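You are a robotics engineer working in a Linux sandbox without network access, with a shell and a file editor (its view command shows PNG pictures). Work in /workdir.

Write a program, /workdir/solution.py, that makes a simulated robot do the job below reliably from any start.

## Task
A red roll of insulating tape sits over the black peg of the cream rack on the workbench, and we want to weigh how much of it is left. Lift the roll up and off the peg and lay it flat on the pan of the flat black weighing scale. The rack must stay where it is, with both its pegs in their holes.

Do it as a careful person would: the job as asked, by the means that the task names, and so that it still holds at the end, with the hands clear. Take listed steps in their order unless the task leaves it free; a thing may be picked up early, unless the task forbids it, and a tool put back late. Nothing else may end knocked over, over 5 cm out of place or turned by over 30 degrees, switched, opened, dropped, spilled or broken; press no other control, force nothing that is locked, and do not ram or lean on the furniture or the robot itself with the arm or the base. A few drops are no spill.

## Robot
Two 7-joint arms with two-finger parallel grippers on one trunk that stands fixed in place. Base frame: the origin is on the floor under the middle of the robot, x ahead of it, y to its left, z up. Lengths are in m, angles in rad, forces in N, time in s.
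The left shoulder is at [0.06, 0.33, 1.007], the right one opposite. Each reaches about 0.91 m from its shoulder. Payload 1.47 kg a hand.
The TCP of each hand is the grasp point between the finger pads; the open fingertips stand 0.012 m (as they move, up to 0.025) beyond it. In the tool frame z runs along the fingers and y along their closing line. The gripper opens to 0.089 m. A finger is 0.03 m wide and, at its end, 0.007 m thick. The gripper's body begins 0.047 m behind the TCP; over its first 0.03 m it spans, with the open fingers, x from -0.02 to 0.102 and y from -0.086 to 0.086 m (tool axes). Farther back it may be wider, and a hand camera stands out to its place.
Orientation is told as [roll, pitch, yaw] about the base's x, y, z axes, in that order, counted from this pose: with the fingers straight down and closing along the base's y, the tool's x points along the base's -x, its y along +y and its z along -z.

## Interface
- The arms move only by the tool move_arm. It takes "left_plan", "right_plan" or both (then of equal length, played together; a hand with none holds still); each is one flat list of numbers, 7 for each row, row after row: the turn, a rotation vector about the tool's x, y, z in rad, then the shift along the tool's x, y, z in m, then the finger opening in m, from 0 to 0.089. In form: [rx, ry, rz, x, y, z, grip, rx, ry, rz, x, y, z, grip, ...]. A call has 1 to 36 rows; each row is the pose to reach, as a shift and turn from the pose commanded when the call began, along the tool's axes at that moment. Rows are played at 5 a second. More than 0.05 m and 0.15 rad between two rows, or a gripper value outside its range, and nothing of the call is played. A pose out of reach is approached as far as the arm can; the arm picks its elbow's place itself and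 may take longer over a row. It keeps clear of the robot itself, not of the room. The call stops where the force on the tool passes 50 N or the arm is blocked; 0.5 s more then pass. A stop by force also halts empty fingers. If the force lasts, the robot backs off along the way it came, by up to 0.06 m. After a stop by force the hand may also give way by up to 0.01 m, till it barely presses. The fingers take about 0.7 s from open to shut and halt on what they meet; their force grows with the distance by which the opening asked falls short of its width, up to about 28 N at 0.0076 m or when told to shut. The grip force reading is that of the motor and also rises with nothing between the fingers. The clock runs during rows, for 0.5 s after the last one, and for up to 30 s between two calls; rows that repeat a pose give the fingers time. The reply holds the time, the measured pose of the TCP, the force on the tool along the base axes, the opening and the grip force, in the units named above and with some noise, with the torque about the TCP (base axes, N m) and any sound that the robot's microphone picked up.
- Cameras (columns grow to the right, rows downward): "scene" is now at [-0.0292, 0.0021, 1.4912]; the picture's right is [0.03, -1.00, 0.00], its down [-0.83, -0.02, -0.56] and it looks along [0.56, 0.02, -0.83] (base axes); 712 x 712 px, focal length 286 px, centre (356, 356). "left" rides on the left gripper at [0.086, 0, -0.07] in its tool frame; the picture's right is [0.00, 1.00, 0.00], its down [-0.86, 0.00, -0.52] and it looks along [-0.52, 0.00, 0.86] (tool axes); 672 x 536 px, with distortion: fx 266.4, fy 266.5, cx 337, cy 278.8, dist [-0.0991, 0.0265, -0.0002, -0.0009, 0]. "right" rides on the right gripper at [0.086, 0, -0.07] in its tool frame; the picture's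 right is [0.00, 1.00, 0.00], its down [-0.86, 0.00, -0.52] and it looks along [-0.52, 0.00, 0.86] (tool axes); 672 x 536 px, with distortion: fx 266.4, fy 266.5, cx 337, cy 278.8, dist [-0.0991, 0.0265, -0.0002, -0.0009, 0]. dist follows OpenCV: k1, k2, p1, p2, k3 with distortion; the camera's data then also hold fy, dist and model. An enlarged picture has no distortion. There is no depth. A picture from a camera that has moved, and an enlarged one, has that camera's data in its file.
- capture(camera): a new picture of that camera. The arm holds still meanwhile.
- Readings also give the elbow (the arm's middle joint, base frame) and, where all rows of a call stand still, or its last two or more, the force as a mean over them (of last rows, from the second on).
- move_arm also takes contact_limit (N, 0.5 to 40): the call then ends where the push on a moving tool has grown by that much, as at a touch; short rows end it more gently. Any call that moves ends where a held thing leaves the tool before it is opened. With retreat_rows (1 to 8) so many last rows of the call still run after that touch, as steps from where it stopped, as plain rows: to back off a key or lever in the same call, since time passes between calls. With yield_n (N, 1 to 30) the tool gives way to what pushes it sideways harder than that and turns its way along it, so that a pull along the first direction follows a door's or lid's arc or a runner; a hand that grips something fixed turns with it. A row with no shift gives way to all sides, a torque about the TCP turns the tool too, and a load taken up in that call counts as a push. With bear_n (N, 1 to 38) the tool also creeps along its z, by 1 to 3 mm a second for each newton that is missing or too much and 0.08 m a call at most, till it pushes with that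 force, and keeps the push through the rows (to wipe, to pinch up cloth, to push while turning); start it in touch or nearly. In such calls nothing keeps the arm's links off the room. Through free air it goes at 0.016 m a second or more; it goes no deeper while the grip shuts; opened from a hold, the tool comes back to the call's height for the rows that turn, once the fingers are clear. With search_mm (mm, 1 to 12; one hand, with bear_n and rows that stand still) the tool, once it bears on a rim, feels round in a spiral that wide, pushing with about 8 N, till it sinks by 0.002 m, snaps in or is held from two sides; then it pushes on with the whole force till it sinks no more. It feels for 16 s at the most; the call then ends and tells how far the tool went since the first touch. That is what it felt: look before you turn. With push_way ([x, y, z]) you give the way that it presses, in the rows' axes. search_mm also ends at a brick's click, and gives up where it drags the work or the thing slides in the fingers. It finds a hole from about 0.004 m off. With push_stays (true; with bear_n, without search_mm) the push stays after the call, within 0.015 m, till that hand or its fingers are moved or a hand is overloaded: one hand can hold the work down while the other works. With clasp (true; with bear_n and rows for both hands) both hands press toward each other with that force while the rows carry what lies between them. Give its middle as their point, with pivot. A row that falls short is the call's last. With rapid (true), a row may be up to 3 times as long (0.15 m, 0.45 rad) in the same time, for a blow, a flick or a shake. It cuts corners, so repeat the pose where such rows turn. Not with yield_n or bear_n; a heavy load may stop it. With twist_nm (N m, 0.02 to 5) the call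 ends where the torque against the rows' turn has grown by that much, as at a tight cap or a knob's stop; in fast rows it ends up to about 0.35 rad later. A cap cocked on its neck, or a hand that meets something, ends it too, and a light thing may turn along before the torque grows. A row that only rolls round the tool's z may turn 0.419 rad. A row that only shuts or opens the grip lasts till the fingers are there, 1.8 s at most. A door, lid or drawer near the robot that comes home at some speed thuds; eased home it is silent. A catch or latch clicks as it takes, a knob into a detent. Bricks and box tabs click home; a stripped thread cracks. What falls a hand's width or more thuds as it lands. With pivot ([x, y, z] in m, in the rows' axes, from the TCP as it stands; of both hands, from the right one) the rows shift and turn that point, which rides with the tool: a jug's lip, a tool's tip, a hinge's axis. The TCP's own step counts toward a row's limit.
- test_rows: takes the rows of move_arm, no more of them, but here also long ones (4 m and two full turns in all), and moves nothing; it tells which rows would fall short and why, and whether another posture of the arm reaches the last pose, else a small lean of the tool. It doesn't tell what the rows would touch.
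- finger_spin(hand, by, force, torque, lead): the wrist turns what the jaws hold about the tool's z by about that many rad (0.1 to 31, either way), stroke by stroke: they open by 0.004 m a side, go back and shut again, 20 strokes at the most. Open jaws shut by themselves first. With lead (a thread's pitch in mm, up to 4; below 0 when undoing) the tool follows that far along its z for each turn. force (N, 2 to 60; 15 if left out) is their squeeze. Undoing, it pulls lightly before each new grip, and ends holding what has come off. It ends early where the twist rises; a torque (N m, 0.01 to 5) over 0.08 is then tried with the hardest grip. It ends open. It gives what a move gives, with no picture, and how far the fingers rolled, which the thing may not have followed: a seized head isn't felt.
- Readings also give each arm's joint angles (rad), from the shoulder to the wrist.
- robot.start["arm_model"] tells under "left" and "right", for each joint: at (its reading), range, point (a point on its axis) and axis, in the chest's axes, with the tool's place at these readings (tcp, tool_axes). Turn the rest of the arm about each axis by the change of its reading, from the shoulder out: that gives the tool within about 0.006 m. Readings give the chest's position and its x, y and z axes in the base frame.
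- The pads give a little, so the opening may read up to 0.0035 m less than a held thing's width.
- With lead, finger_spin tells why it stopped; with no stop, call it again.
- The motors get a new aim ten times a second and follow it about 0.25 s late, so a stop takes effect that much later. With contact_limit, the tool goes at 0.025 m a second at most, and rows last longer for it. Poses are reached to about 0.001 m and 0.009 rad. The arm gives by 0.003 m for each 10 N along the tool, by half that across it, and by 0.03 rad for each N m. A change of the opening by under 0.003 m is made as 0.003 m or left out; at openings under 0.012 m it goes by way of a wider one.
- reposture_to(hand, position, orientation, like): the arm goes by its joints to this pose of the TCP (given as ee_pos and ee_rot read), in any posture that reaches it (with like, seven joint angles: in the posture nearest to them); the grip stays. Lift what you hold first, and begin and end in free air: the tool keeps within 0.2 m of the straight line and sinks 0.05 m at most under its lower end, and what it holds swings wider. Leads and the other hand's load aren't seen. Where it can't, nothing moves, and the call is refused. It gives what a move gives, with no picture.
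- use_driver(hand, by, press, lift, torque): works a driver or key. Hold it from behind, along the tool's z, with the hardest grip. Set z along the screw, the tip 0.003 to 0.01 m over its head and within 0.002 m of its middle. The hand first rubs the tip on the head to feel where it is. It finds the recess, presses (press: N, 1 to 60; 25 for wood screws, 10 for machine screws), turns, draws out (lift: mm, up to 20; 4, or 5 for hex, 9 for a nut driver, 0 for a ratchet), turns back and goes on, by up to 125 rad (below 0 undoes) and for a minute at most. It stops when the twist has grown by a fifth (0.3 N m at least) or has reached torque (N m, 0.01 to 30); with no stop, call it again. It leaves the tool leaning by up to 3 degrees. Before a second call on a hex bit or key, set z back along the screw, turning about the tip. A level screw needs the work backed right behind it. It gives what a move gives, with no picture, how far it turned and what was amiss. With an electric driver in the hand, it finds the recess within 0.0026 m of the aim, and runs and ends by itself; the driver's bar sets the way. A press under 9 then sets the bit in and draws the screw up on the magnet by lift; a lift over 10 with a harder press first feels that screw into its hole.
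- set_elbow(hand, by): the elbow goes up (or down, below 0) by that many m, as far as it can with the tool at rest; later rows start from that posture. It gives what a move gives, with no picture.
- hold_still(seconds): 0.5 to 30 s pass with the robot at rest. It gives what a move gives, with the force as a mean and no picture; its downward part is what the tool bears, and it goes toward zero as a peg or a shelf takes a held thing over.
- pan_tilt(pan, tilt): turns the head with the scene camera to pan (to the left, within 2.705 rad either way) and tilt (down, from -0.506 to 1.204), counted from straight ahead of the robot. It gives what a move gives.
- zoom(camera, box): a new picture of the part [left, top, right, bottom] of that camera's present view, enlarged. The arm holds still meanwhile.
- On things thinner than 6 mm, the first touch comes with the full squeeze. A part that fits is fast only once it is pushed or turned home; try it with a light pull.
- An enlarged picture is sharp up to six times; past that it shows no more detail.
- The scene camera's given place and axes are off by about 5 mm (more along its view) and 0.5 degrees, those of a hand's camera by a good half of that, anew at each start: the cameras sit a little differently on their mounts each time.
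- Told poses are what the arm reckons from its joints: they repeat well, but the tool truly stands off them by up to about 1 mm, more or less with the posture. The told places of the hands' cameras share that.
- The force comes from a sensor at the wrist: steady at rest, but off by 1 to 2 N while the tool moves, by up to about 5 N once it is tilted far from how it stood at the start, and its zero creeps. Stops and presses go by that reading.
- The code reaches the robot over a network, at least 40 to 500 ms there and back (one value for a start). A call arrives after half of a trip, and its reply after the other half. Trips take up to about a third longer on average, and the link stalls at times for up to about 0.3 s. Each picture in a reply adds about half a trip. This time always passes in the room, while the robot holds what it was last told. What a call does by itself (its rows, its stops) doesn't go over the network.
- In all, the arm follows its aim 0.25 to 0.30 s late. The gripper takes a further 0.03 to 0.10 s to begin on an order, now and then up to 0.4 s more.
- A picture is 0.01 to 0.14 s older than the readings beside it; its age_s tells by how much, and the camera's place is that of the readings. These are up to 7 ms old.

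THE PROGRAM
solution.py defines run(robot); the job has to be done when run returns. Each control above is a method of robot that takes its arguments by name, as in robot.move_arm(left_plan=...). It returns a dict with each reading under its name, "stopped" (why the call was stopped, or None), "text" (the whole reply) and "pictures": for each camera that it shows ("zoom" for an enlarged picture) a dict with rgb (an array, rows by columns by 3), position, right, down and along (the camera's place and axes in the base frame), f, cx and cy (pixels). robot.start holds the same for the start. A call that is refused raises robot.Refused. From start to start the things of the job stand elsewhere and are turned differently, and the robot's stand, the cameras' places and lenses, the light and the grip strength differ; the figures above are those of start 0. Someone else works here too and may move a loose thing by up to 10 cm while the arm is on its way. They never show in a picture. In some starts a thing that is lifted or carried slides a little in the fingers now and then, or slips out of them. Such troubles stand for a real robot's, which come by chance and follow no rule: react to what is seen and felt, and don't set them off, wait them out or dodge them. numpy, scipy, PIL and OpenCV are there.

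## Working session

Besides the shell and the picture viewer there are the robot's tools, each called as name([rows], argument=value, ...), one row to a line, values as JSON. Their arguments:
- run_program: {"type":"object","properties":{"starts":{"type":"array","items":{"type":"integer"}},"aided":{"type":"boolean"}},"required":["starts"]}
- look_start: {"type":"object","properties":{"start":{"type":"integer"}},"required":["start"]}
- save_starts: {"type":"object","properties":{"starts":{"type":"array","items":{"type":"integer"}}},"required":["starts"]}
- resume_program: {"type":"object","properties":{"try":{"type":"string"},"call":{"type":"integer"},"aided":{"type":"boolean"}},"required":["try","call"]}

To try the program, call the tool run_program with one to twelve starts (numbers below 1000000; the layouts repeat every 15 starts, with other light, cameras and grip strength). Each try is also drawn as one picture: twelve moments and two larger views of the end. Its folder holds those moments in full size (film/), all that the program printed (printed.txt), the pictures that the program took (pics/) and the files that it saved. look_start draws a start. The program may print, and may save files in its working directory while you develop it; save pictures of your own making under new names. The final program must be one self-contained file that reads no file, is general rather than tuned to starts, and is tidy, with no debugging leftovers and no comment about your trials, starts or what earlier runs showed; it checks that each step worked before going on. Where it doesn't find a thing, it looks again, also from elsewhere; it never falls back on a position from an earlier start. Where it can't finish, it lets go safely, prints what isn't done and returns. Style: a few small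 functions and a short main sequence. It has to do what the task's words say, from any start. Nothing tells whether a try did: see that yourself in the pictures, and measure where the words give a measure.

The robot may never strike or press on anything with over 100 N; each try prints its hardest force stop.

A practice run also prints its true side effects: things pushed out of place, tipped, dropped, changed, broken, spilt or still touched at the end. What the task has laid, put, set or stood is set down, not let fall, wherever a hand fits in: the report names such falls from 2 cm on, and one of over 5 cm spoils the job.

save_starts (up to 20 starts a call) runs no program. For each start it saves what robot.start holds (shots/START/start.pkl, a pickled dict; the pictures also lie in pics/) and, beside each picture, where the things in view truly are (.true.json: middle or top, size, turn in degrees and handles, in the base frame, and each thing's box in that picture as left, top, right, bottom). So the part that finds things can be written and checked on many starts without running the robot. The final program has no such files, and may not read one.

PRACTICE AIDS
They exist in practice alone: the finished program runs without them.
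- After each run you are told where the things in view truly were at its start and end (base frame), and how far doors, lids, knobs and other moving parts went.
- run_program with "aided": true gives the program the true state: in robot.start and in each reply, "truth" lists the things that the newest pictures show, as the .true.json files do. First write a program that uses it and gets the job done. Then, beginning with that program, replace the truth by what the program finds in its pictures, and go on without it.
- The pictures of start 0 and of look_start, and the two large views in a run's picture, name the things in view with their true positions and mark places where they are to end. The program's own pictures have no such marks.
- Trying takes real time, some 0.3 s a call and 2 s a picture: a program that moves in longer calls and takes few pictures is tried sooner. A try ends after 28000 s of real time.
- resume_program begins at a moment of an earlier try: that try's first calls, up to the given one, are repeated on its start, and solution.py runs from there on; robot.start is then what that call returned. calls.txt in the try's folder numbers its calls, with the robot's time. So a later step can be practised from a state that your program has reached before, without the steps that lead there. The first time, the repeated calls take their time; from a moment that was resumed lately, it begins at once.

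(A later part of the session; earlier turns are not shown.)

```bash
cd /workdir && cat runs/007_start40/log.txt | cut -c1-210 | grep -v parked | sed -n '20,$p'
```

```text
    look ('left', True, 'bench', 0.8028, ([0.5682, -0.1346, 0.8343], [0.0, 0.0, 1.0]), 'rack', ([0.5698, -0.1346], 268.0), 'pan', ([0.614, 0.092, 0.8208], 0.0))
    choose_grasp ('left', [-51.0, 10.0], 'merit', 2.8, 'spot', array([0.614     , 0.092     , 0.82077975]))
17.6 left [0.568, -0.134, 0.888] err [0.6, 0.1, -0.3] True  [-0.2, -0.4, 0.2] 0.0449 [0.5, 0.7, 0.4, 1.3, -0.3, 1.0, -0.0] [('roll', [0.562, -0.13, 0.831], 0)] 
20.6 left [0.568, -0.134, 0.856] err [0.1, -0.5, 12.4] False TOUCH [-0.2, 0.1, 0.6] 0.0449 [0.5, 0.7, 0.4, 1.3, -0.3, 0.9, -0.0] [('roll', [0.562, -0.13, 0.831], 0)] 
21.7 left [0.568, -0.134, 0.856] err [-0.0, -0.5, 12.4] False TOUCH [-0.8, 0.4, 0.8] 0.0449 [0.5, 0.8, 0.4, 1.3, -0.3, 0.9, -0.0] [('roll', [0.562, -0.13, 0.831], 0)] 
23.2 left [0.568, -0.134, 0.872] err [0.0, 0.0, -1.5] True  [-0.3, 0.1, 0.2] 0.0449 [0.5, 0.7, 0.4, 1.3, -0.3, 0.9, -0.0] [('roll', [0.562, -0.13, 0.831], 0)] 
    feel_roll (True, [0.5682, -0.1346, 0.8326], 0.8011)
24.4 left [0.568, -0.134, 0.871] err [0.0, 0.0, -0.1] True  [0.0, 0.0, 0.2] 0.0884 [0.5, 0.7, 0.4, 1.3, -0.3, 0.9, -0.0] [('roll', [0.562, -0.13, 0.831], 0)] 
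26.2 left [0.568, -0.134, 0.848] err [0.2, 0.0, 0.3] True  [-0.2, 0.0, 0.3] 0.0889 [0.5, 0.8, 0.3, 1.4, -0.3, 0.9, -0.0] [('roll', [0.562, -0.13, 0.831], 0)] 
27.2 left [0.568, -0.134, 0.849] err [-0.2, 0.0, 0.1] True  [-0.6, 0.2, 0.2] 0.066 [0.5, 0.8, 0.3, 1.4, -0.3, 0.9, -0.0] [('roll', [0.564, -0.129, 0.832], 0)] 
    take True
28.8 left [0.568, -0.134, 0.895] err [0.3, 1.0, 0.4] True  [-0.6, -0.2, -0.3] 0.066 [0.5, 0.7, 0.4, 1.3, -0.2, 1.0, -0.0] [('roll', [0.564, -0.128, 0.878], 0)] 
30.7 left [0.613, 0.092, 0.894] err [-21.6, -107.4, 0.3] False SLIP [-0.2, 0.0, 0.5] 0.0449 [0.3, 0.5, 0.3, 1.6, -0.2, 0.8, 0.1] [('roll', [0.564, -0.035, 0.823], 26)] 
    carry False
    deliver False
32.1 left [0.591, -0.015, 0.955] err [-0.8, -0.2, 0.3] True  [0.0, 0.0, 0.1] 0.0449 [0.3, 0.4, 0.3, 1.6, -0.2, 1.0, 0.0] [('roll', [0.564, -0.035, 0.823], 26)] 
33.4 left [0.532, 0.023, 1.005] err [0.2, 0.0, -0.3] True  [-0.6, 0.4, 0.0] 0.0889 [0.3, 0.2, 0.3, 1.8, -0.1, 1.0, -0.0] [('roll', [0.564, -0.035, 0.823], 26)] 
    move_roll False
    capture scene [('roll', [0.564, -0.035, 0.823], 26), (' pan', [0.61, 0.11, 0.818], None), ('roll', [0.592, -0.31, 0.809], 0)]
    fit_roll ([0.5582, -0.0353, 0.8322], [-0.01, 0.43, 0.9])
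    match ('scale_template', [0.596, 0.112], [0.0, 0.73, 1.0])
    look ('scene', True, 'bench', 0.8011, ([0.5659, -0.0357, 0.8235], [-0.01, 0.43, 0.9]), 'rack', ([0.5698, -0.1346], 268.0), 'pan', ([0.614, 0.112, 0.8191], 0.0))
    choose_grasp ('left', [-87.0, 0.0], 'merit', 2.84, 'spot', array([0.614     , 0.112     , 0.81914015]))
40.6 left [0.506, 0.04, 0.957] err [-1.2, 2.2, -0.4] True  [-0.7, 0.4, -0.3] 0.0889 [0.4, 0.1, -0.0, 2.1, 0.5, 0.9, -1.4] [('roll', [0.564, -0.035, 0.823], 26)] 
41.8 left [0.565, 0.002, 0.907] err [0.1, -0.8, -0.8] True  [-0.8, 0.3, -0.2] 0.0889 [0.4, 0.4, 0.0, 1.8, 0.5, 0.8, -1.4] [('roll', [0.564, -0.035, 0.823], 26)] 
    capture left [('roll', [0.564, -0.035, 0.823], 26), (' pan', [0.61, 0.11, 0.818], None), ('roll', [0.592, -0.31, 0.809], 0)]
    fit_roll ([0.5669, -0.0417, 0.8283], [-0.0, 0.46, 0.89])
    match ('scale_template', [0.672, 0.12], [0.84, 0.88, 0.14])
    look ('left', True, 'bench', 0.8011, ([0.5668, -0.0416, 0.8243], [-0.0, 0.46, 0.89]), 'rack', ([0.5698, -0.1346], 268.0), 'pan', ([0.614, 0.112, 0.8191], 0.0))
    choose_grasp ('left', [-87.0, 0.0], 'merit', 2.83, 'spot', array([0.614     , 0.112     , 0.81914015]))
43.7 left [0.567, -0.018, 0.87] err [0.2, 0.0, 0.2] True  [-1.3, 0.4, -0.1] 0.0444 [0.4, 0.5, 0.1, 1.8, 0.6, 0.7, -1.5] [('roll', [0.564, -0.035, 0.823], 26)] 
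46.5 left [0.567, -0.033, 0.841] err [0.3, 7.0, 14.4] False TOUCH [-0.7, 0.4, -0.3] 0.0444 [0.4, 0.5, 0.1, 1.8, 0.6, 0.7, -1.5] [('roll', [0.565, -0.036, 0.823], 26)] 
47.7 left [0.567, -0.033, 0.841] err [0.3, 7.1, 14.2] False TOUCH [-0.7, 0.4, 0.1] 0.0444 [0.4, 0.5, 0.1, 1.8, 0.6, 0.7, -1.5] [('roll', [0.565, -0.036, 0.823], 26)] 
49.2 left [0.567, -0.024, 0.859] err [0.1, -0.6, -0.3] True  [-0.8, 0.5, 0.0] 0.0444 [0.4, 0.5, 0.1, 1.8, 0.6, 0.7, -1.5] [('roll', [0.565, -0.036, 0.823], 26)] 
    feel_roll (True, [0.5668, -0.0407, 0.826], 0.8011)
50.4 left [0.567, -0.024, 0.859] err [-0.1, 0.1, -0.2] True  [-1.1, 0.4, 0.1] 0.0889 [0.4, 0.5, 0.1, 1.8, 0.6, 0.7, -1.5] [('roll', [0.565, -0.036, 0.823], 26)] 
52.2 left [0.567, -0.035, 0.838] err [-0.2, -0.5, 0.2] True  [-0.6, 0.6, -0.1] 0.0889 [0.4, 0.5, 0.1, 1.8, 0.6, 0.7, -1.5] [('roll', [0.565, -0.036, 0.823], 26)] 
53.4 left [0.567, -0.035, 0.838] err [0.0, 0.0, 0.0] True  [-0.7, 0.5, -0.3] 0.066 [0.4, 0.5, 0.1, 1.8, 0.6, 0.7, -1.5] [('roll', [0.566, -0.035, 0.823], 27)] 
    take True
55.6 left [0.567, -0.035, 0.905] err [-0.1, 0.5, 0.5] False SLIP [-0.7, 0.2, -0.1] 0.0444 [0.5, 0.4, 0.1, 1.8, 0.6, 0.8, -1.4] [('roll', [0.557, -0.019, 0.81], 179)] 
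    carry False
    deliver False
57.0 left [0.566, -0.034, 0.965] err [0.2, 0.7, -0.3] True  [-1.2, 0.3, -0.2] 0.0444 [0.4, 0.4, 0.1, 1.7, 0.5, 0.9, -1.3] [('roll', [0.556, -0.019, 0.809], 180)] 
58.1 left [0.51, 0.007, 1.015] err [-0.4, -0.2, -0.5] True  [-0.4, 0.4, -0.6] 0.0889 [0.4, 0.1, 0.1, 1.9, 0.5, 1.0, -1.3] [('roll', [0.556, -0.019, 0.809], 180)] 
    move_roll False
    capture scene [('roll', [0.556, -0.019, 0.809], 180), (' pan', [0.61, 0.11, 0.818], None), ('roll', [0.592, -0.31, 0.809], 0)]
    fit_roll ([0.5518, -0.0194, 0.8183], [-0.01, -0.01, 1.0])
    match ('scale_template', [0.596, 0.112], [0.0, 0.72, 1.0])
    look ('scene', True, 'bench', 0.8011, ([0.5584, -0.0195, 0.8106], [0.0, 0.0, 1.0]), 'rack', ([0.5698, -0.1346], 268.0), 'pan', ([0.614, 0.112, 0.8191], 0.0))
    choose_grasp ('left', [-78.0, 10.0], 'merit', 2.71, 'spot', array([0.614     , 0.112     , 0.81914015]))
65.2 left [0.501, 0.022, 0.957] err [-1.0, 0.2, -1.0] True  [-0.4, 0.2, 0.6] 0.0889 [0.4, 0.1, 0.2, 1.9, 0.1, 0.9, -0.9] [('roll', [0.556, -0.019, 0.809], 180)] 
67.1 left [0.558, -0.018, 0.907] err [-0.8, -0.4, 0.5] True  [-0.4, -0.3, 0.3] 0.0889 [0.4, 0.4, 0.2, 1.7, 0.1, 0.9, -0.8] [('roll', [0.556, -0.019, 0.809], 180)] 
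    capture left [('roll', [0.556, -0.019, 0.809], 180), (' pan', [0.61, 0.11, 0.818], None), ('roll', [0.592, -0.31, 0.809], 0)]
    fit_roll ([0.5602, -0.0245, 0.8109], [0.01, -0.06, 1.0])
    match ('scale_template', [0.588, 0.004], [1.05, 0.24, 0.57])
    look ('left', True, 'bench', 0.8011, ([0.5601, -0.0244, 0.8106], [0.0, 0.0, 1.0]), 'rack', ([0.5698, -0.1346], 268.0), 'pan', ([0.614, 0.112, 0.8191], 0.0))
    choose_grasp ('left', [-78.0, 10.0], 'merit', 2.71, 'spot', array([0.614     , 0.112     , 0.81914015]))
69.1 left [0.56, -0.023, 0.864] err [0.6, -0.7, 0.4] True  [-0.6, -0.1, 0.0] 0.0449 [0.4, 0.5, 0.2, 1.7, 0.0, 0.8, -0.8] [('roll', [0.556, -0.019, 0.809], 180)] 
72.1 left [0.56, -0.023, 0.832] err [0.5, -0.4, 13.7] False TOUCH [-0.5, 0.5, 0.7] 0.0449 [0.4, 0.5, 0.2, 1.7, 0.0, 0.8, -0.8] [('roll', [0.557, -0.019, 0.809], 180)] 
73.2 left [0.56, -0.023, 0.832] err [0.6, -0.5, 13.7] False TOUCH [-0.1, 0.4, 0.6] 0.0449 [0.4, 0.5, 0.2, 1.7, 0.0, 0.8, -0.8] [('roll', [0.557, -0.019, 0.809], 180)] 
74.7 left [0.56, -0.024, 0.85] err [-0.6, 0.1, -1.4] True  [-0.4, 0.5, 0.1] 0.0449 [0.4, 0.5, 0.2, 1.7, 0.0, 0.8, -0.8] [('roll', [0.557, -0.019, 0.809], 180)] 
    feel_roll (True, [0.5601, -0.0244, 0.8103], 0.8011)
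75.9 left [0.56, -0.024, 0.848] err [0.0, 0.0, -0.1] True  [-0.5, 0.3, 0.2] 0.0889 [0.4, 0.5, 0.2, 1.7, 0.0, 0.8, -0.8] [('roll', [0.557, -0.019, 0.809], 180)] 
77.7 left [0.56, -0.023, 0.826] err [-0.4, 0.2, 0.4] True  [-0.6, 0.0, 0.2] 0.0889 [0.4, 0.6, 0.2, 1.7, 0.0, 0.7, -0.8] [('roll', [0.557, -0.019, 0.809], 180)] 
78.9 left [0.56, -0.023, 0.826] err [0.1, -0.4, 0.1] True  [-0.6, 0.3, 0.3] 0.0651 [0.4, 0.6, 0.2, 1.7, 0.0, 0.7, -0.8] [('roll', [0.559, -0.019, 0.81], 180)] 
    take True
80.9 left [0.56, -0.024, 0.895] err [0.0, 0.3, 1.1] True  [-0.3, 0.2, -0.3] 0.0651 [0.4, 0.5, 0.2, 1.7, 0.0, 0.9, -0.8] [('roll', [0.559, -0.019, 0.879], 180)] 
83.3 left [0.613, 0.112, 0.894] err [0.8, -0.2, -1.1] True  [-0.3, 0.0, -0.1] 0.064 [0.4, 0.4, -0.0, 1.8, 0.0, 0.8, -0.0] [('roll', [0.61, 0.114, 0.876], 180)] 
    carry True
    capture left [('roll', [0.61, 0.114, 0.876], 180), (' pan', [0.61, 0.11, 0.818], None), ('roll', [0.592, -0.31, 0.809], 0)]
    match ('scale_template', [0.6, 0.112], [0.0, 0.84, 0.43])
84.7 left [0.617, 0.112, 0.86] err [0.5, 0.1, -0.6] True  [0.0, 0.1, -0.4] 0.064 [0.4, 0.4, -0.0, 1.8, 0.0, 0.7, -0.0] [('roll', [0.614, 0.114, 0.842], 180)] 
87.3 left [0.618, 0.112, 0.818] err [0.3, -0.4, 26.7] False TOUCH [-0.3, 0.1, 0.6] 0.064 [0.4, 0.5, -0.0, 1.9, 0.0, 0.7, -0.0] [('roll', [0.614, 0.114, 0.828], 180)] 
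88.4 left [0.618, 0.112, 0.818] err [-0.2, -0.5, 26.7] False TOUCH [-0.1, 0.3, 0.6] 0.064 [0.4, 0.5, -0.0, 1.9, 0.0, 0.7, -0.0] [('roll', [0.613, 0.114, 0.828], 180)] 
89.4 left [0.617, 0.112, 0.845] err [0.1, 1.0, -0.2] True  [-0.1, 0.1, 0.5] 0.0889 [0.4, 0.4, -0.0, 1.9, 0.0, 0.7, -0.0] [('roll', [0.613, 0.114, 0.827], 180)] 
    set_down True
    deliver True
90.8 left [0.617, 0.113, 0.905] err [-0.3, -0.1, 0.2] True  [-0.3, -0.5, -0.2] 0.0889 [0.4, 0.4, -0.0, 1.8, 0.0, 0.8, -0.0] [('roll', [0.613, 0.114, 0.827], 180)] 
92.1 left [0.552, 0.138, 0.955] err [-0.6, -0.2, -0.2] True  [-0.2, 0.1, 0.7] 0.0889 [0.4, 0.1, -0.0, 2.0, 0.0, 0.9, -0.0] [('roll', [0.613, 0.114, 0.827], 180)] 
    move_roll True
    capture scene [('roll', [0.613, 0.114, 0.827], 180), (' pan', [0.61, 0.11, 0.818], None), ('roll', [0.592, -0.31, 0.809], 0)]
    fit_roll ([0.5966, 0.1107, 0.8489], [0.0, -0.01, 1.0])
    match ('scale_template', [0.596, 0.112], [0.0, 0.72, 0.98])
    look ('scene', True, 'bench', 0.8011, ([0.6162, 0.1144, 0.8286], [0.0, 0.0, 1.0]), 'rack', ([0.5698, -0.1346], 268.0), 'pan', ([0.614, 0.112, 0.8191], 0.0))
```

View /workdir/runs/007_start40/film.png

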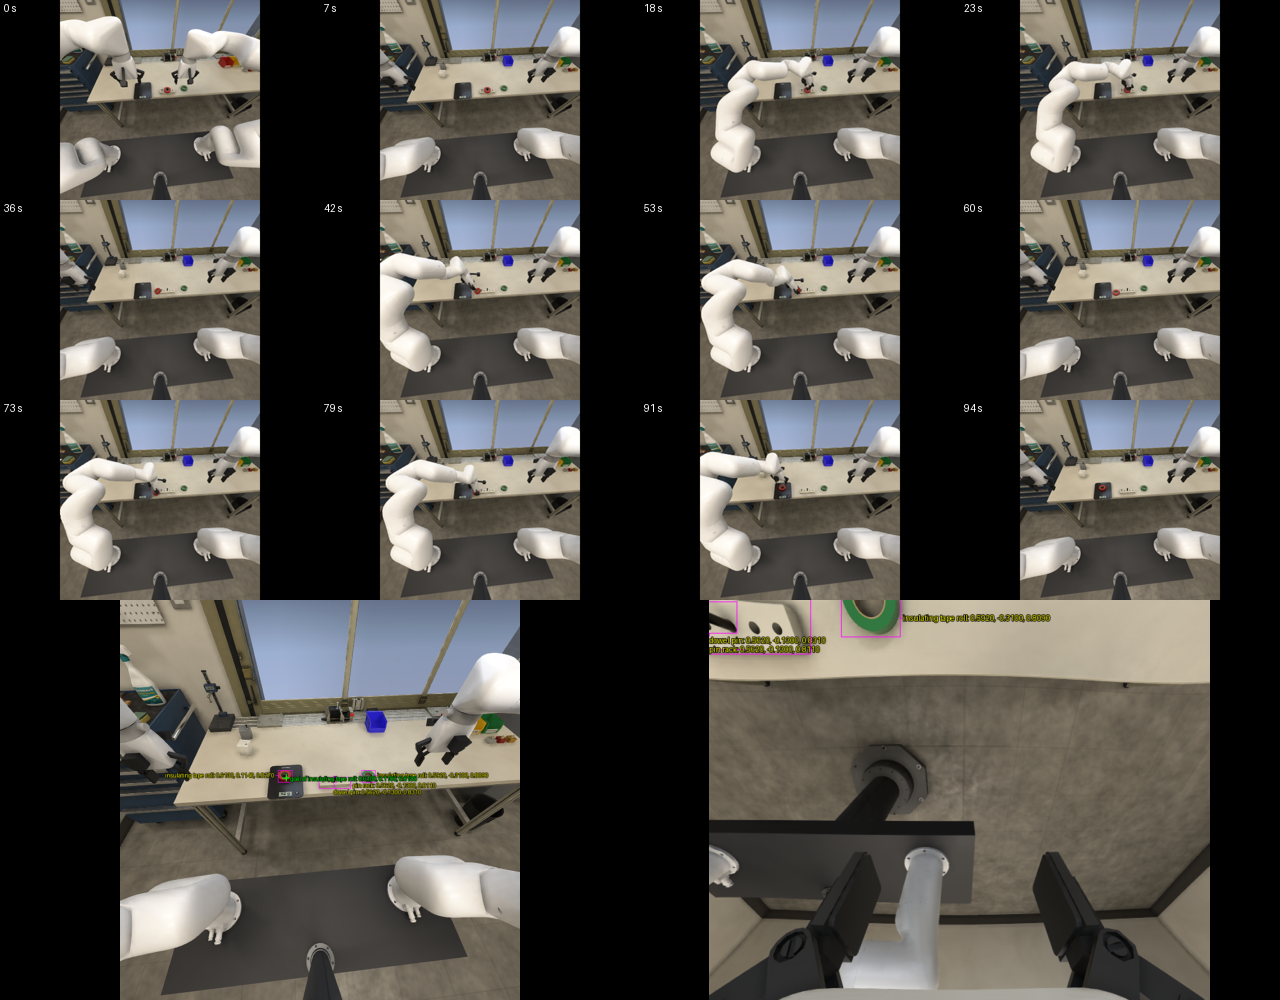

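```bash
cd /workdir && for s in 007_start31 007_start35 007_start36 007_start37 008_start44 008_start45 008_start46; do echo "=== $s"; grep -E "SLIP|look|choose|feel_roll|take|carry|set_down|deliver|handover|capture scene" runs/$s/log.txt | cut -c1-200; done
```

```text
=== 007_start31
    capture scene [('roll', [0.69, -0.264, 0.831], 0), (' pan', [0.738, -0.024, 0.818], None), ('roll', [0.72, -0.444, 0.809], 0)]
    look ('scene', True, 'bench', 0.8165, ([0.688, -0.2519, 0.848], [0.0, 0.0, 1.0]), 'rack', ([0.6848, -0.2519], 272.0), 'pan', ([0.734, -0.012, 0.8345], 0.0))
    choose_grasp ('right', [50.0, 20.0], 'merit', 2.54, 'spot', array([ 0.734     , -0.012     ,  0.83449076]))
    look ('right', True, 'bench', 0.8064, ([0.6899, -0.2652, 0.8379], [0.0, 0.0, 1.0]), 'rack', ([0.6899, -0.2652], 268.0), 'pan', ([0.738, -0.0369, 0.8244], -3.0))
    choose_grasp ('right', [50.0, 20.0], 'merit', 2.53, 'spot', array([ 0.73797533, -0.03694205,  0.82436208]))
    feel_roll (True, [0.6899, -0.2652, 0.8316], 0.8001)
    take True
24.6 right [0.688, -0.267, 0.895] err [0.3, 0.2, -5.7] False SLIP [0.0, -0.1, 0.0] 0.0449 [0.1, 0.5, -0.1, 1.7, 0.4, 0.8, -1.1] [('roll', [0.691, -0.265, 0.831], 0)] 
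    carry False
    deliver False
    capture scene [('roll', [0.691, -0.265, 0.831], 0), (' pan', [0.738, -0.024, 0.818], None), ('roll', [0.72, -0.444, 0.809], 0)]
    look ('scene', True, 'bench', 0.8001, ([0.7063, -0.2584, 0.8316], [0.0, 0.0, 1.0]), 'rack', ([0.6899, -0.2652], 268.0), 'pan', ([0.75, -0.012, 0.8181], 0.0))
    choose_grasp ('right', [66.0, 20.0], 'merit', 2.49, 'spot', array([ 0.75     , -0.012    ,  0.8180933]))
    look ('right', True, 'bench', 0.8001, ([0.6904, -0.2681, 0.8316], [0.0, 0.0, 1.0]), 'rack', ([0.6899, -0.2652], 268.0), 'pan', ([0.738, -0.032, 0.8181], 0.0))
    choose_grasp ('right', [66.0, 20.0], 'merit', 2.49, 'spot', array([ 0.738    , -0.032    ,  0.8180933]))
    feel_roll (True, [0.6904, -0.2681, 0.8317], 0.8001)
    take True
    carry True
    set_down True
    deliver True
    capture scene [('roll', [0.744, -0.023, 0.827], 0), (' pan', [0.738, -0.024, 0.818], None), ('roll', [0.72, -0.444, 0.809], 0)]
    look ('scene', True, 'bench', 0.8001, ([0.7599, -0.0107, 0.8276], [0.0, 0.0, 1.0]), 'rack', ([0.6899, -0.2652], 268.0), 'pan', ([0.754, -0.012, 0.8181], 0.0))
=== 007_start35
    capture scene [('roll', [0.477, -0.08, 0.831], 0), (' pan', [0.525, 0.16, 0.818], None), ('roll', [0.507, -0.26, 0.809], 0)]
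    look ('scene', True, 'bench', 0.8115, ([0.4714, -0.0751, 0.843], [0.0, 0.0, 1.0]), 'rack', ([0.4682, -0.0751], 272.0), 'pan', ([0.518, 0.164, 0.8295], 0.0))
    choose_grasp ('left', [-45.0, 0.0], 'merit', 3.0, 'spot', array([0.518     , 0.164     , 0.82954117]))
    look ('left', True, 'bench', 0.7997, ([0.4781, -0.0801, 0.8312], [0.0, 0.0, 1.0]), 'rack', ([0.4797, -0.0801], 268.0), 'pan', ([0.526, 0.148, 0.8177], 0.0))
    choose_grasp ('left', [-45.0, 0.0], 'merit', 3.0, 'spot', array([0.526     , 0.148     , 0.81772276]))
    feel_roll (True, [0.4781, -0.0801, 0.8311], 0.7996)
    take True
32.0 left [0.526, 0.148, 0.891] err [-16.0, -79.3, -0.8] False SLIP [0.2, -0.3, 0.6] 0.0452 [0.3, 0.3, 0.3, 2.0, -0.1, 0.9, 0.1] [('roll', [0.495, 0.038, 0.809], 0)] 
    carry False
    deliver False
    capture scene [('roll', [0.495, 0.038, 0.809], 0), (' pan', [0.525, 0.16, 0.818], None), ('roll', [0.507, -0.26, 0.809], 0)]
    look ('scene', True, 'bench', 0.7996, ([0.4986, 0.0427, 0.8091], [0.0, 0.0, 1.0]), 'rack', ([0.4797, -0.0801], 268.0), 'pan', ([0.53, 0.168, 0.8176], 0.0))
    choose_grasp ('right', [83.0, 0.0], 'merit', 2.89, 'spot', array([0.53      , 0.168     , 0.81758548]))
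    look ('right', True, 'bench', 0.7996, ([0.4972, 0.0398, 0.8091], [0.0, 0.0, 1.0]), 'rack', ([0.4797, -0.0801], 268.0), 'pan', ([0.53, 0.164, 0.8176], 0.0))
    choose_grasp ('right', [83.0, 0.0], 'merit', 2.89, 'spot', array([0.53      , 0.164     , 0.81758548]))
    feel_roll (True, [0.4972, 0.0398, 0.8094], 0.7996)
    take True
    carry True
    set_down True
    deliver True
    capture scene [('roll', [0.524, 0.154, 0.827], 0), (' pan', [0.525, 0.16, 0.818], None), ('roll', [0.507, -0.26, 0.809], 0)]
    look ('scene', True, 'bench', 0.7996, ([0.5283, 0.1602, 0.8271], [0.0, 0.0, 1.0]), 'rack', ([0.4797, -0.0801], 268.0), 'pan', ([0.53, 0.168, 0.8176], 0.0))
=== 007_start36
    capture scene [('roll', [0.69, -0.185, 0.831], 0), (' pan', [0.738, 0.055, 0.818], None), ('roll', [0.72, -0.365, 0.809], 0)]
    look ('scene', True, 'bench', 0.8048, ([0.6904, -0.1919, 0.8363], [0.0, 0.0, 1.0]), 'rack', ([0.6888, -0.1919], 272.0), 'pan', ([0.738, 0.048, 0.8228], 0.0))
    choose_grasp ('right', [47.0, 20.0], 'merit', 2.55, 'spot', array([0.738     , 0.048     , 0.82277064]))
    look ('right', True, 'bench', 0.8004, ([0.6881, -0.1862, 0.8319], [0.0, 0.0, 1.0]), 'rack', ([0.6897, -0.1862], 268.0), 'pan', ([0.738, 0.044, 0.8184], 0.0))
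    choose_grasp ('right', [47.0, 20.0], 'merit', 2.56, 'spot', array([0.738     , 0.044     , 0.81839614]))
    feel_roll (True, [0.6881, -0.1862, 0.8318], 0.8003)
    take True
29.9 right [0.736, 0.043, 0.895] err [-21.2, -95.7, 0.3] False SLIP [0.0, 0.1, 0.6] 0.0455 [0.4, 0.7, -0.1, 1.4, 0.2, 0.7, -0.4] [('roll', [0.718, -0.082, 0.821], 22)] 
    carry False
    deliver False
    capture scene [('roll', [0.718, -0.082, 0.821], 22), (' pan', [0.738, 0.055, 0.818], None), ('roll', [0.72, -0.365, 0.809], 0)]
    look ('scene', True, 'bench', 0.8003, ([0.7237, -0.0897, 0.8212], [-0.01, 0.38, 0.93]), 'rack', ([0.6897, -0.1862], 268.0), 'pan', ([0.742, 0.048, 0.8183], 0.0))
    choose_grasp ('left', [-84.0, 20.0], 'merit', 2.45, 'spot', array([0.742    , 0.048    , 0.8182917]))
    look ('left', True, 'bench', 0.8003, ([0.7208, -0.0831, 0.8204], [-0.01, 0.35, 0.94]), 'rack', ([0.6897, -0.1862], 268.0), 'pan', ([0.742, 0.048, 0.8183], 0.0))
    choose_grasp ('left', [-84.0, 20.0], 'merit', 2.46, 'spot', array([0.742    , 0.048    , 0.8182917]))
    feel_roll (True, [0.7208, -0.083, 0.8205], 0.8003)
    take True
    carry True
    set_down True
    deliver True
    capture scene [('roll', [0.744, 0.056, 0.827], 0), (' pan', [0.738, 0.055, 0.818], None), ('roll', [0.72, -0.365, 0.809], 0)]
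    look ('scene', True, 'bench', 0.8003, ([0.7496, 0.0498, 0.8278], [0.0, 0.0, 1.0]), 'rack', ([0.6897, -0.1862], 268.0), 'pan', ([0.742, 0.052, 0.8183], 0.0))
=== 007_start37
    capture scene [('roll', [0.822, -0.18, 0.831], 0), (' pan', [0.87, 0.06, 0.818], None)]
    look ('scene', True, 'bench', 0.8038, ([0.8317, -0.1864, 0.8353], [0.0, 0.0, 1.0]), 'rack', ([0.8301, -0.1864], 272.0), 'pan', ([0.878, 0.056, 0.8218], 0.0))
    choose_grasp ('right', [62.0, 40.0], 'merit', -0.3, 'spot', None)
    look ('right', True, 'bench', 0.8029, ([0.8226, -0.1809, 0.8344], [0.0, 0.0, 1.0]), 'rack', ([0.8242, -0.1793], 268.0), 'pan', ([0.87, 0.052, 0.8209], 0.0))
    choose_grasp ('right', [63.0, 35.0], 'merit', 0.25, 'spot', None)
    look ('right', True, 'bench', 0.8029, ([0.8222, -0.1806, 0.8344], [0.0, 0.0, 1.0]), 'rack', ([0.8238, -0.179], 268.0), 'pan', ([0.87, 0.048, 0.8209], 0.0))
    choose_grasp ('right', [63.0, 35.0], 'merit', 0.25, 'spot', None)
    feel_roll (True, [0.8222, -0.1806, 0.8331], 0.8016)
    take True
    handover_spot [ 0.695      -0.11        0.80158897]
34.0 right [0.69, -0.112, 0.898] err [15.1, -9.3, 0.4] False SLIP [0.0, -0.1, 0.2] 0.0452 [0.6, 0.5, -0.2, 1.9, 0.6, 0.2, -0.6] [('roll', [0.725, -0.115, 0.809], 0)] 
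    carry False
    deliver False
    capture scene [('roll', [0.725, -0.115, 0.809], 0), (' pan', [0.87, 0.06, 0.818], None)]
    look ('scene', True, 'bench', 0.8016, ([0.7359, -0.1209, 0.8111], [0.0, 0.0, 1.0]), 'rack', ([0.8238, -0.179], 268.0), 'pan', ([0.878, 0.056, 0.8196], 0.0))
    choose_grasp ('left', [-34.0, 45.0], 'merit', 2.21, 'spot', array([0.878     , 0.056     , 0.81958897]))
    look ('left', True, 'bench', 0.8016, ([0.7205, -0.1108, 0.8111], [0.0, 0.0, 1.0]), 'rack', ([0.8238, -0.179], 268.0), 'pan', ([0.874, 0.06, 0.8196], 0.0))
    choose_grasp ('left', [-34.0, 45.0], 'merit', 2.21, 'spot', array([0.874     , 0.06      , 0.81958897]))
    feel_roll (True, [0.7205, -0.1108, 0.8093], 0.8016)
    take True
60.7 left [0.715, -0.107, 0.898] err [-0.6, -0.5, -29.1] False SLIP [-0.6, -0.8, 1.9] 0.0449 [0.5, 0.8, 0.1, 1.5, -0.2, 0.1, 0.2] [('roll', [0.723, -0.114, 0.809], 0)] 
    carry False
    deliver False
    capture scene [('roll', [0.723, -0.114, 0.809], 0), (' pan', [0.87, 0.06, 0.818], None)]
    look ('scene', True, 'bench', 0.8016, ([0.7337, -0.1202, 0.8111], [0.0, 0.0, 1.0]), 'rack', ([0.8238, -0.179], 268.0), 'pan', ([0.878, 0.056, 0.8196], 0.0))
    choose_grasp ('left', [-34.0, 45.0], 'merit', 2.21, 'spot', array([0.878     , 0.056     , 0.81958897]))
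    look ('left', True, 'bench', 0.8016, ([0.7183, -0.11, 0.8111], [0.0, 0.0, 1.0]), 'rack', ([0.8238, -0.179], 268.0), 'pan', ([0.874, 0.06, 0.8196], 0.0))
    choose_grasp ('left', [-34.0, 45.0], 'merit', 2.21, 'spot', array([0.874     , 0.06      , 0.81958897]))
    feel_roll (True, [0.7183, -0.11, 0.8094], 0.8016)
    take True
    carry True
    set_down True
    deliver True
    capture scene [('roll', [0.878, 0.058, 0.827], 0), (' pan', [0.87, 0.06, 0.818], None)]
    look ('scene', True, 'bench', 0.8016, ([0.8883, 0.0525, 0.8291], [0.0, 0.0, 1.0]), 'rack', ([0.8238, -0.179], 268.0), 'pan', ([0.878, 0.056, 0.8196], 0.0))
=== 008_start44
    capture scene [('roll', [0.813, -0.13, 0.831], 0), (' pan', [0.861, 0.11, 0.818], None)]
    look ('scene', True, 'bench', 0.7992, ([0.8225, -0.106, 0.8307], [0.0, 0.0, 1.0]), 'rack', ([0.8193, -0.106], 272.0), 'pan', ([0.87, 0.136, 0.8172], 0.0))
    choose_grasp ('right', [59.0, 35.0], 'merit', 0.28, 'spot', None)
    look ('right', True, 'bench', 0.8029, ([0.8121, -0.1305, 0.8344], [0.0, 0.0, 1.0]), 'rack', ([0.8137, -0.1305], 268.0), 'pan', ([0.858, 0.104, 0.8209], 0.0))
    choose_grasp ('right', [59.0, 35.0], 'merit', 0.27, 'spot', None)
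    feel_roll (True, [0.8121, -0.1305, 0.8314], 0.7999)
    take True
    handover_spot [ 0.69       -0.085       0.79989129]
    carry True
    set_down True
    deliver False
    capture scene [('roll', [0.691, -0.085, 0.809], 0), (' pan', [0.861, 0.11, 0.818], None)]
    look ('scene', True, 'bench', 0.7999, ([0.6997, -0.0625, 0.8094], [0.0, 0.0, 1.0]), 'rack', ([0.8137, -0.1305], 268.0), 'pan', ([0.87, 0.136, 0.8179], 0.0))
    choose_grasp ('left', [-32.0, 35.0], 'merit', 2.39, 'spot', array([0.87      , 0.136     , 0.81789129]))
    look ('left', True, 'bench', 0.7999, ([0.6971, -0.0842, 0.8094], [0.0, 0.0, 1.0]), 'rack', ([0.8137, -0.1305], 268.0), 'pan', ([0.862, 0.104, 0.8179], 0.0))
    choose_grasp ('left', [-32.0, 35.0], 'merit', 2.39, 'spot', array([0.862     , 0.104     , 0.81789129]))
    feel_roll (False, [0.6971, -0.0842, 0.8094], 0.7999)
    take False
    capture scene [('roll', [0.665, -0.01, 0.809], 0), (' pan', [0.861, 0.11, 0.818], None)]
    look ('scene', True, 'bench', 0.7999, ([0.6727, 0.0121, 0.8094], [0.0, 0.0, 1.0]), 'rack', ([0.8137, -0.1305], 268.0), 'pan', ([0.87, 0.136, 0.8179], 0.0))
    choose_grasp ('left', [-27.0, 35.0], 'merit', 2.39, 'spot', array([0.87      , 0.136     , 0.81789129]))
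    look ('left', True, 'bench', 0.7999, ([0.6704, -0.0089, 0.8094], [0.0, 0.0, 1.0]), 'rack', ([0.8137, -0.1305], 268.0), 'pan', ([0.862, 0.108, 0.8179], 0.0))
    choose_grasp ('left', [-27.0, 35.0], 'merit', 2.38, 'spot', array([0.862     , 0.108     , 0.81789129]))
    feel_roll (True, [0.6704, -0.0089, 0.8092], 0.7999)
    take True
    carry True
    set_down True
    deliver True
    capture scene [('roll', [0.859, 0.117, 0.827], 0), (' pan', [0.861, 0.11, 0.818], None)]
    look ('scene', True, 'bench', 0.7999, ([0.8682, 0.1429, 0.8274], [0.0, 0.0, 1.0]), 'rack', ([0.8137, -0.1305], 268.0), 'pan', ([0.87, 0.136, 0.8179], 0.0))
=== 008_start45
    capture scene [('roll', [0.583, -0.08, 0.831], 0), (' pan', [0.631, 0.16, 0.818], None), ('roll', [0.613, -0.26, 0.809], 0)]
    look ('scene', True, 'bench', 0.803, ([0.5888, -0.0838, 0.8345], [0.0, 0.0, 1.0]), 'rack', ([0.5872, -0.0838], 272.0), 'pan', ([0.634, 0.156, 0.821], 0.0))
    choose_grasp ('left', [-38.0, 0.0], 'merit', 3.0, 'spot', array([0.634     , 0.156     , 0.82097492]))
    look ('left', True, 'bench', 0.7996, ([0.5826, -0.0797, 0.8311], [0.0, 0.0, 1.0]), 'rack', ([0.5842, -0.0797], 268.0), 'pan', ([0.63, 0.152, 0.8176], 0.0))
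    choose_grasp ('left', [-38.0, 0.0], 'merit', 2.53, 'spot', array([0.63      , 0.152     , 0.81758543]))
    feel_roll (True, [0.5826, -0.0797, 0.8308], 0.7993)
    take True
31.0 left [0.63, 0.152, 0.89] err [-0.6, 0.2, 1.0] False SLIP [-0.2, 0.1, 0.2] 0.0449 [0.2, 0.5, 0.2, 1.6, -0.1, 1.1, 0.1] [('roll', [0.625, 0.124, 0.827], 0)] 
    carry False
    deliver False
    capture scene [('roll', [0.625, 0.124, 0.827], 0), (' pan', [0.631, 0.16, 0.818], None), ('roll', [0.613, -0.26, 0.809], 0)]
    look ('scene', True, 'bench', 0.7993, ([0.634, 0.1198, 0.8268], [0.0, 0.0, 1.0]), 'rack', ([0.5842, -0.0797], 268.0), 'pan', ([0.638, 0.156, 0.8173], 0.0))
    choose_grasp ('left', [-20.0, 0.0], 'merit', 3.0, 'spot', array([0.638    , 0.156    , 0.8172838]))
    look ('left', True, 'bench', 0.7993, ([0.6247, 0.1246, 0.8268], [0.0, 0.0, 1.0]), 'rack', ([0.5842, -0.0797], 268.0), 'pan', ([0.634, 0.1591, 0.8173], -3.0))
    choose_grasp ('left', [-20.0, 0.0], 'merit', 3.0, 'spot', array([0.63397533, 0.15905795, 0.8172838 ]))
    feel_roll (False, [0.6247, 0.1246, 0.8268], 0.7993)
    take False
    capture scene [('roll', [0.594, 0.18, 0.827], 0), (' pan', [0.631, 0.16, 0.818], None), ('roll', [0.613, -0.26, 0.809], 0)]
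    look ('scene', True, 'bench', 0.7993, ([0.6027, 0.1748, 0.8268], [0.0, 0.0, 1.0]), 'rack', ([0.5842, -0.0797], 268.0), 'pan', ([0.638, 0.156, 0.8173], 0.0))
    choose_grasp ('left', [-16.0, 0.0], 'merit', 3.0, 'spot', array([0.638    , 0.156    , 0.8172838]))
    look ('left', True, 'bench', 0.7993, ([0.5935, 0.1799, 0.8268], [0.0, 0.0, 1.0]), 'rack', ([0.5842, -0.0797], 268.0), 'pan', ([0.63, 0.164, 0.8173], 0.0))
    choose_grasp ('left', [-16.0, 0.0], 'merit', 3.0, 'spot', array([0.63     , 0.164    , 0.8172838]))
    feel_roll (True, [0.5935, 0.1799, 0.8267], 0.7993)
    take True
    carry True
    set_down True
    deliver True
    capture scene [('roll', [0.635, 0.163, 0.827], 0), (' pan', [0.631, 0.16, 0.818], None), ('roll', [0.613, -0.26, 0.809], 0)]
    look ('scene', True, 'bench', 0.7993, ([0.6437, 0.1586, 0.8268], [0.0, 0.0, 1.0]), 'rack', ([0.5842, -0.0797], 268.0), 'pan', ([0.638, 0.156, 0.8173], 0.0))
=== 008_start46
    capture scene [('roll', [0.69, -0.264, 0.831], 0), (' pan', [0.738, -0.024, 0.818], None), ('roll', [0.72, -0.444, 0.809], 0)]
    look ('scene', True, 'bench', 0.8119, ([0.6864, -0.2573, 0.8434], [0.0, 0.0, 1.0]), 'rack', ([0.6848, -0.2573], 272.0), 'pan', ([0.73, -0.016, 0.8299], 0.0))
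    choose_grasp ('right', [50.0, 20.0], 'merit', 2.54, 'spot', array([ 0.73      , -0.016     ,  0.82985349]))
    look ('right', True, 'bench', 0.8046, ([0.6914, -0.2631, 0.8361], [0.0, 0.0, 1.0]), 'rack', ([0.693, -0.2631], 268.0), 'pan', ([0.738, -0.032, 0.8226], 0.0))
    choose_grasp ('right', [50.0, 20.0], 'merit', 2.54, 'spot', array([ 0.738     , -0.032     ,  0.82255674]))
    feel_roll (True, [0.6914, -0.2631, 0.8308], 0.7993)
    take True
29.7 right [0.736, -0.033, 0.894] err [-28.2, -144.0, 0.4] False SLIP [-0.3, 0.1, 0.1] 0.0451 [0.3, 0.5, -0.1, 1.6, 0.3, 0.7, -0.7] [('roll', [0.7, -0.206, 0.831], 0)] 
    carry False
    deliver False
    capture scene [('roll', [0.7, -0.206, 0.831], 0), (' pan', [0.738, -0.024, 0.818], None), ('roll', [0.72, -0.444, 0.809], 0)]
    look ('scene', True, 'bench', 0.7993, ([0.7095, -0.2028, 0.8308], [0.0, 0.0, 1.0]), 'rack', ([0.693, -0.2631], 268.0), 'pan', ([0.746, -0.016, 0.8173], 0.0))
    choose_grasp ('right', [28.0, 20.0], 'merit', 2.61, 'spot', array([ 0.746     , -0.016     ,  0.81729414]))
    look ('right', True, 'bench', 0.7993, ([0.7004, -0.2061, 0.8308], [0.0, 0.0, 1.0]), 'rack', ([0.693, -0.2631], 268.0), 'pan', ([0.738, -0.024, 0.8173], 0.0))
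    choose_grasp ('right', [45.0, 20.0], 'merit', 2.56, 'spot', array([ 0.738     , -0.024     ,  0.81729414]))
    look ('right', True, 'bench', 0.7993, ([0.7006, -0.2062, 0.8308], [0.0, 0.0, 1.0]), 'rack', ([0.693, -0.2631], 268.0), 'pan', ([0.738, -0.024, 0.8173], 0.0))
    choose_grasp ('right', [45.0, 20.0], 'merit', 2.56, 'spot', array([ 0.738     , -0.024     ,  0.81729414]))
    feel_roll (True, [0.7006, -0.2062, 0.831], 0.7993)
    take True
    carry True
    set_down True
    deliver True
    capture scene [('roll', [0.742, -0.023, 0.827], 0), (' pan', [0.738, -0.024, 0.818], None), ('roll', [0.72, -0.444, 0.809], 0)]
    look ('scene', True, 'bench', 0.7993, ([0.7502, -0.0172, 0.8268], [0.0, 0.0, 1.0]), 'rack', ([0.693, -0.2631], 268.0), 'pan', ([0.746, -0.016, 0.8173], 0.0))
```

```bash
cd /workdir && ls runs/007_start40/pics/ | grep png
```

```text
000_left.png
000_right.png
000_scene.png
004_scene.png
005_zoom.png
009_left.png
010_zoom.png
012_left.png
013_zoom.png
030_scene.png
031_zoom.png
035_left.png
036_zoom.png
051_scene.png
052_zoom.png
056_left.png
057_zoom.png
069_left.png
079_scene.png
080_zoom.png
```

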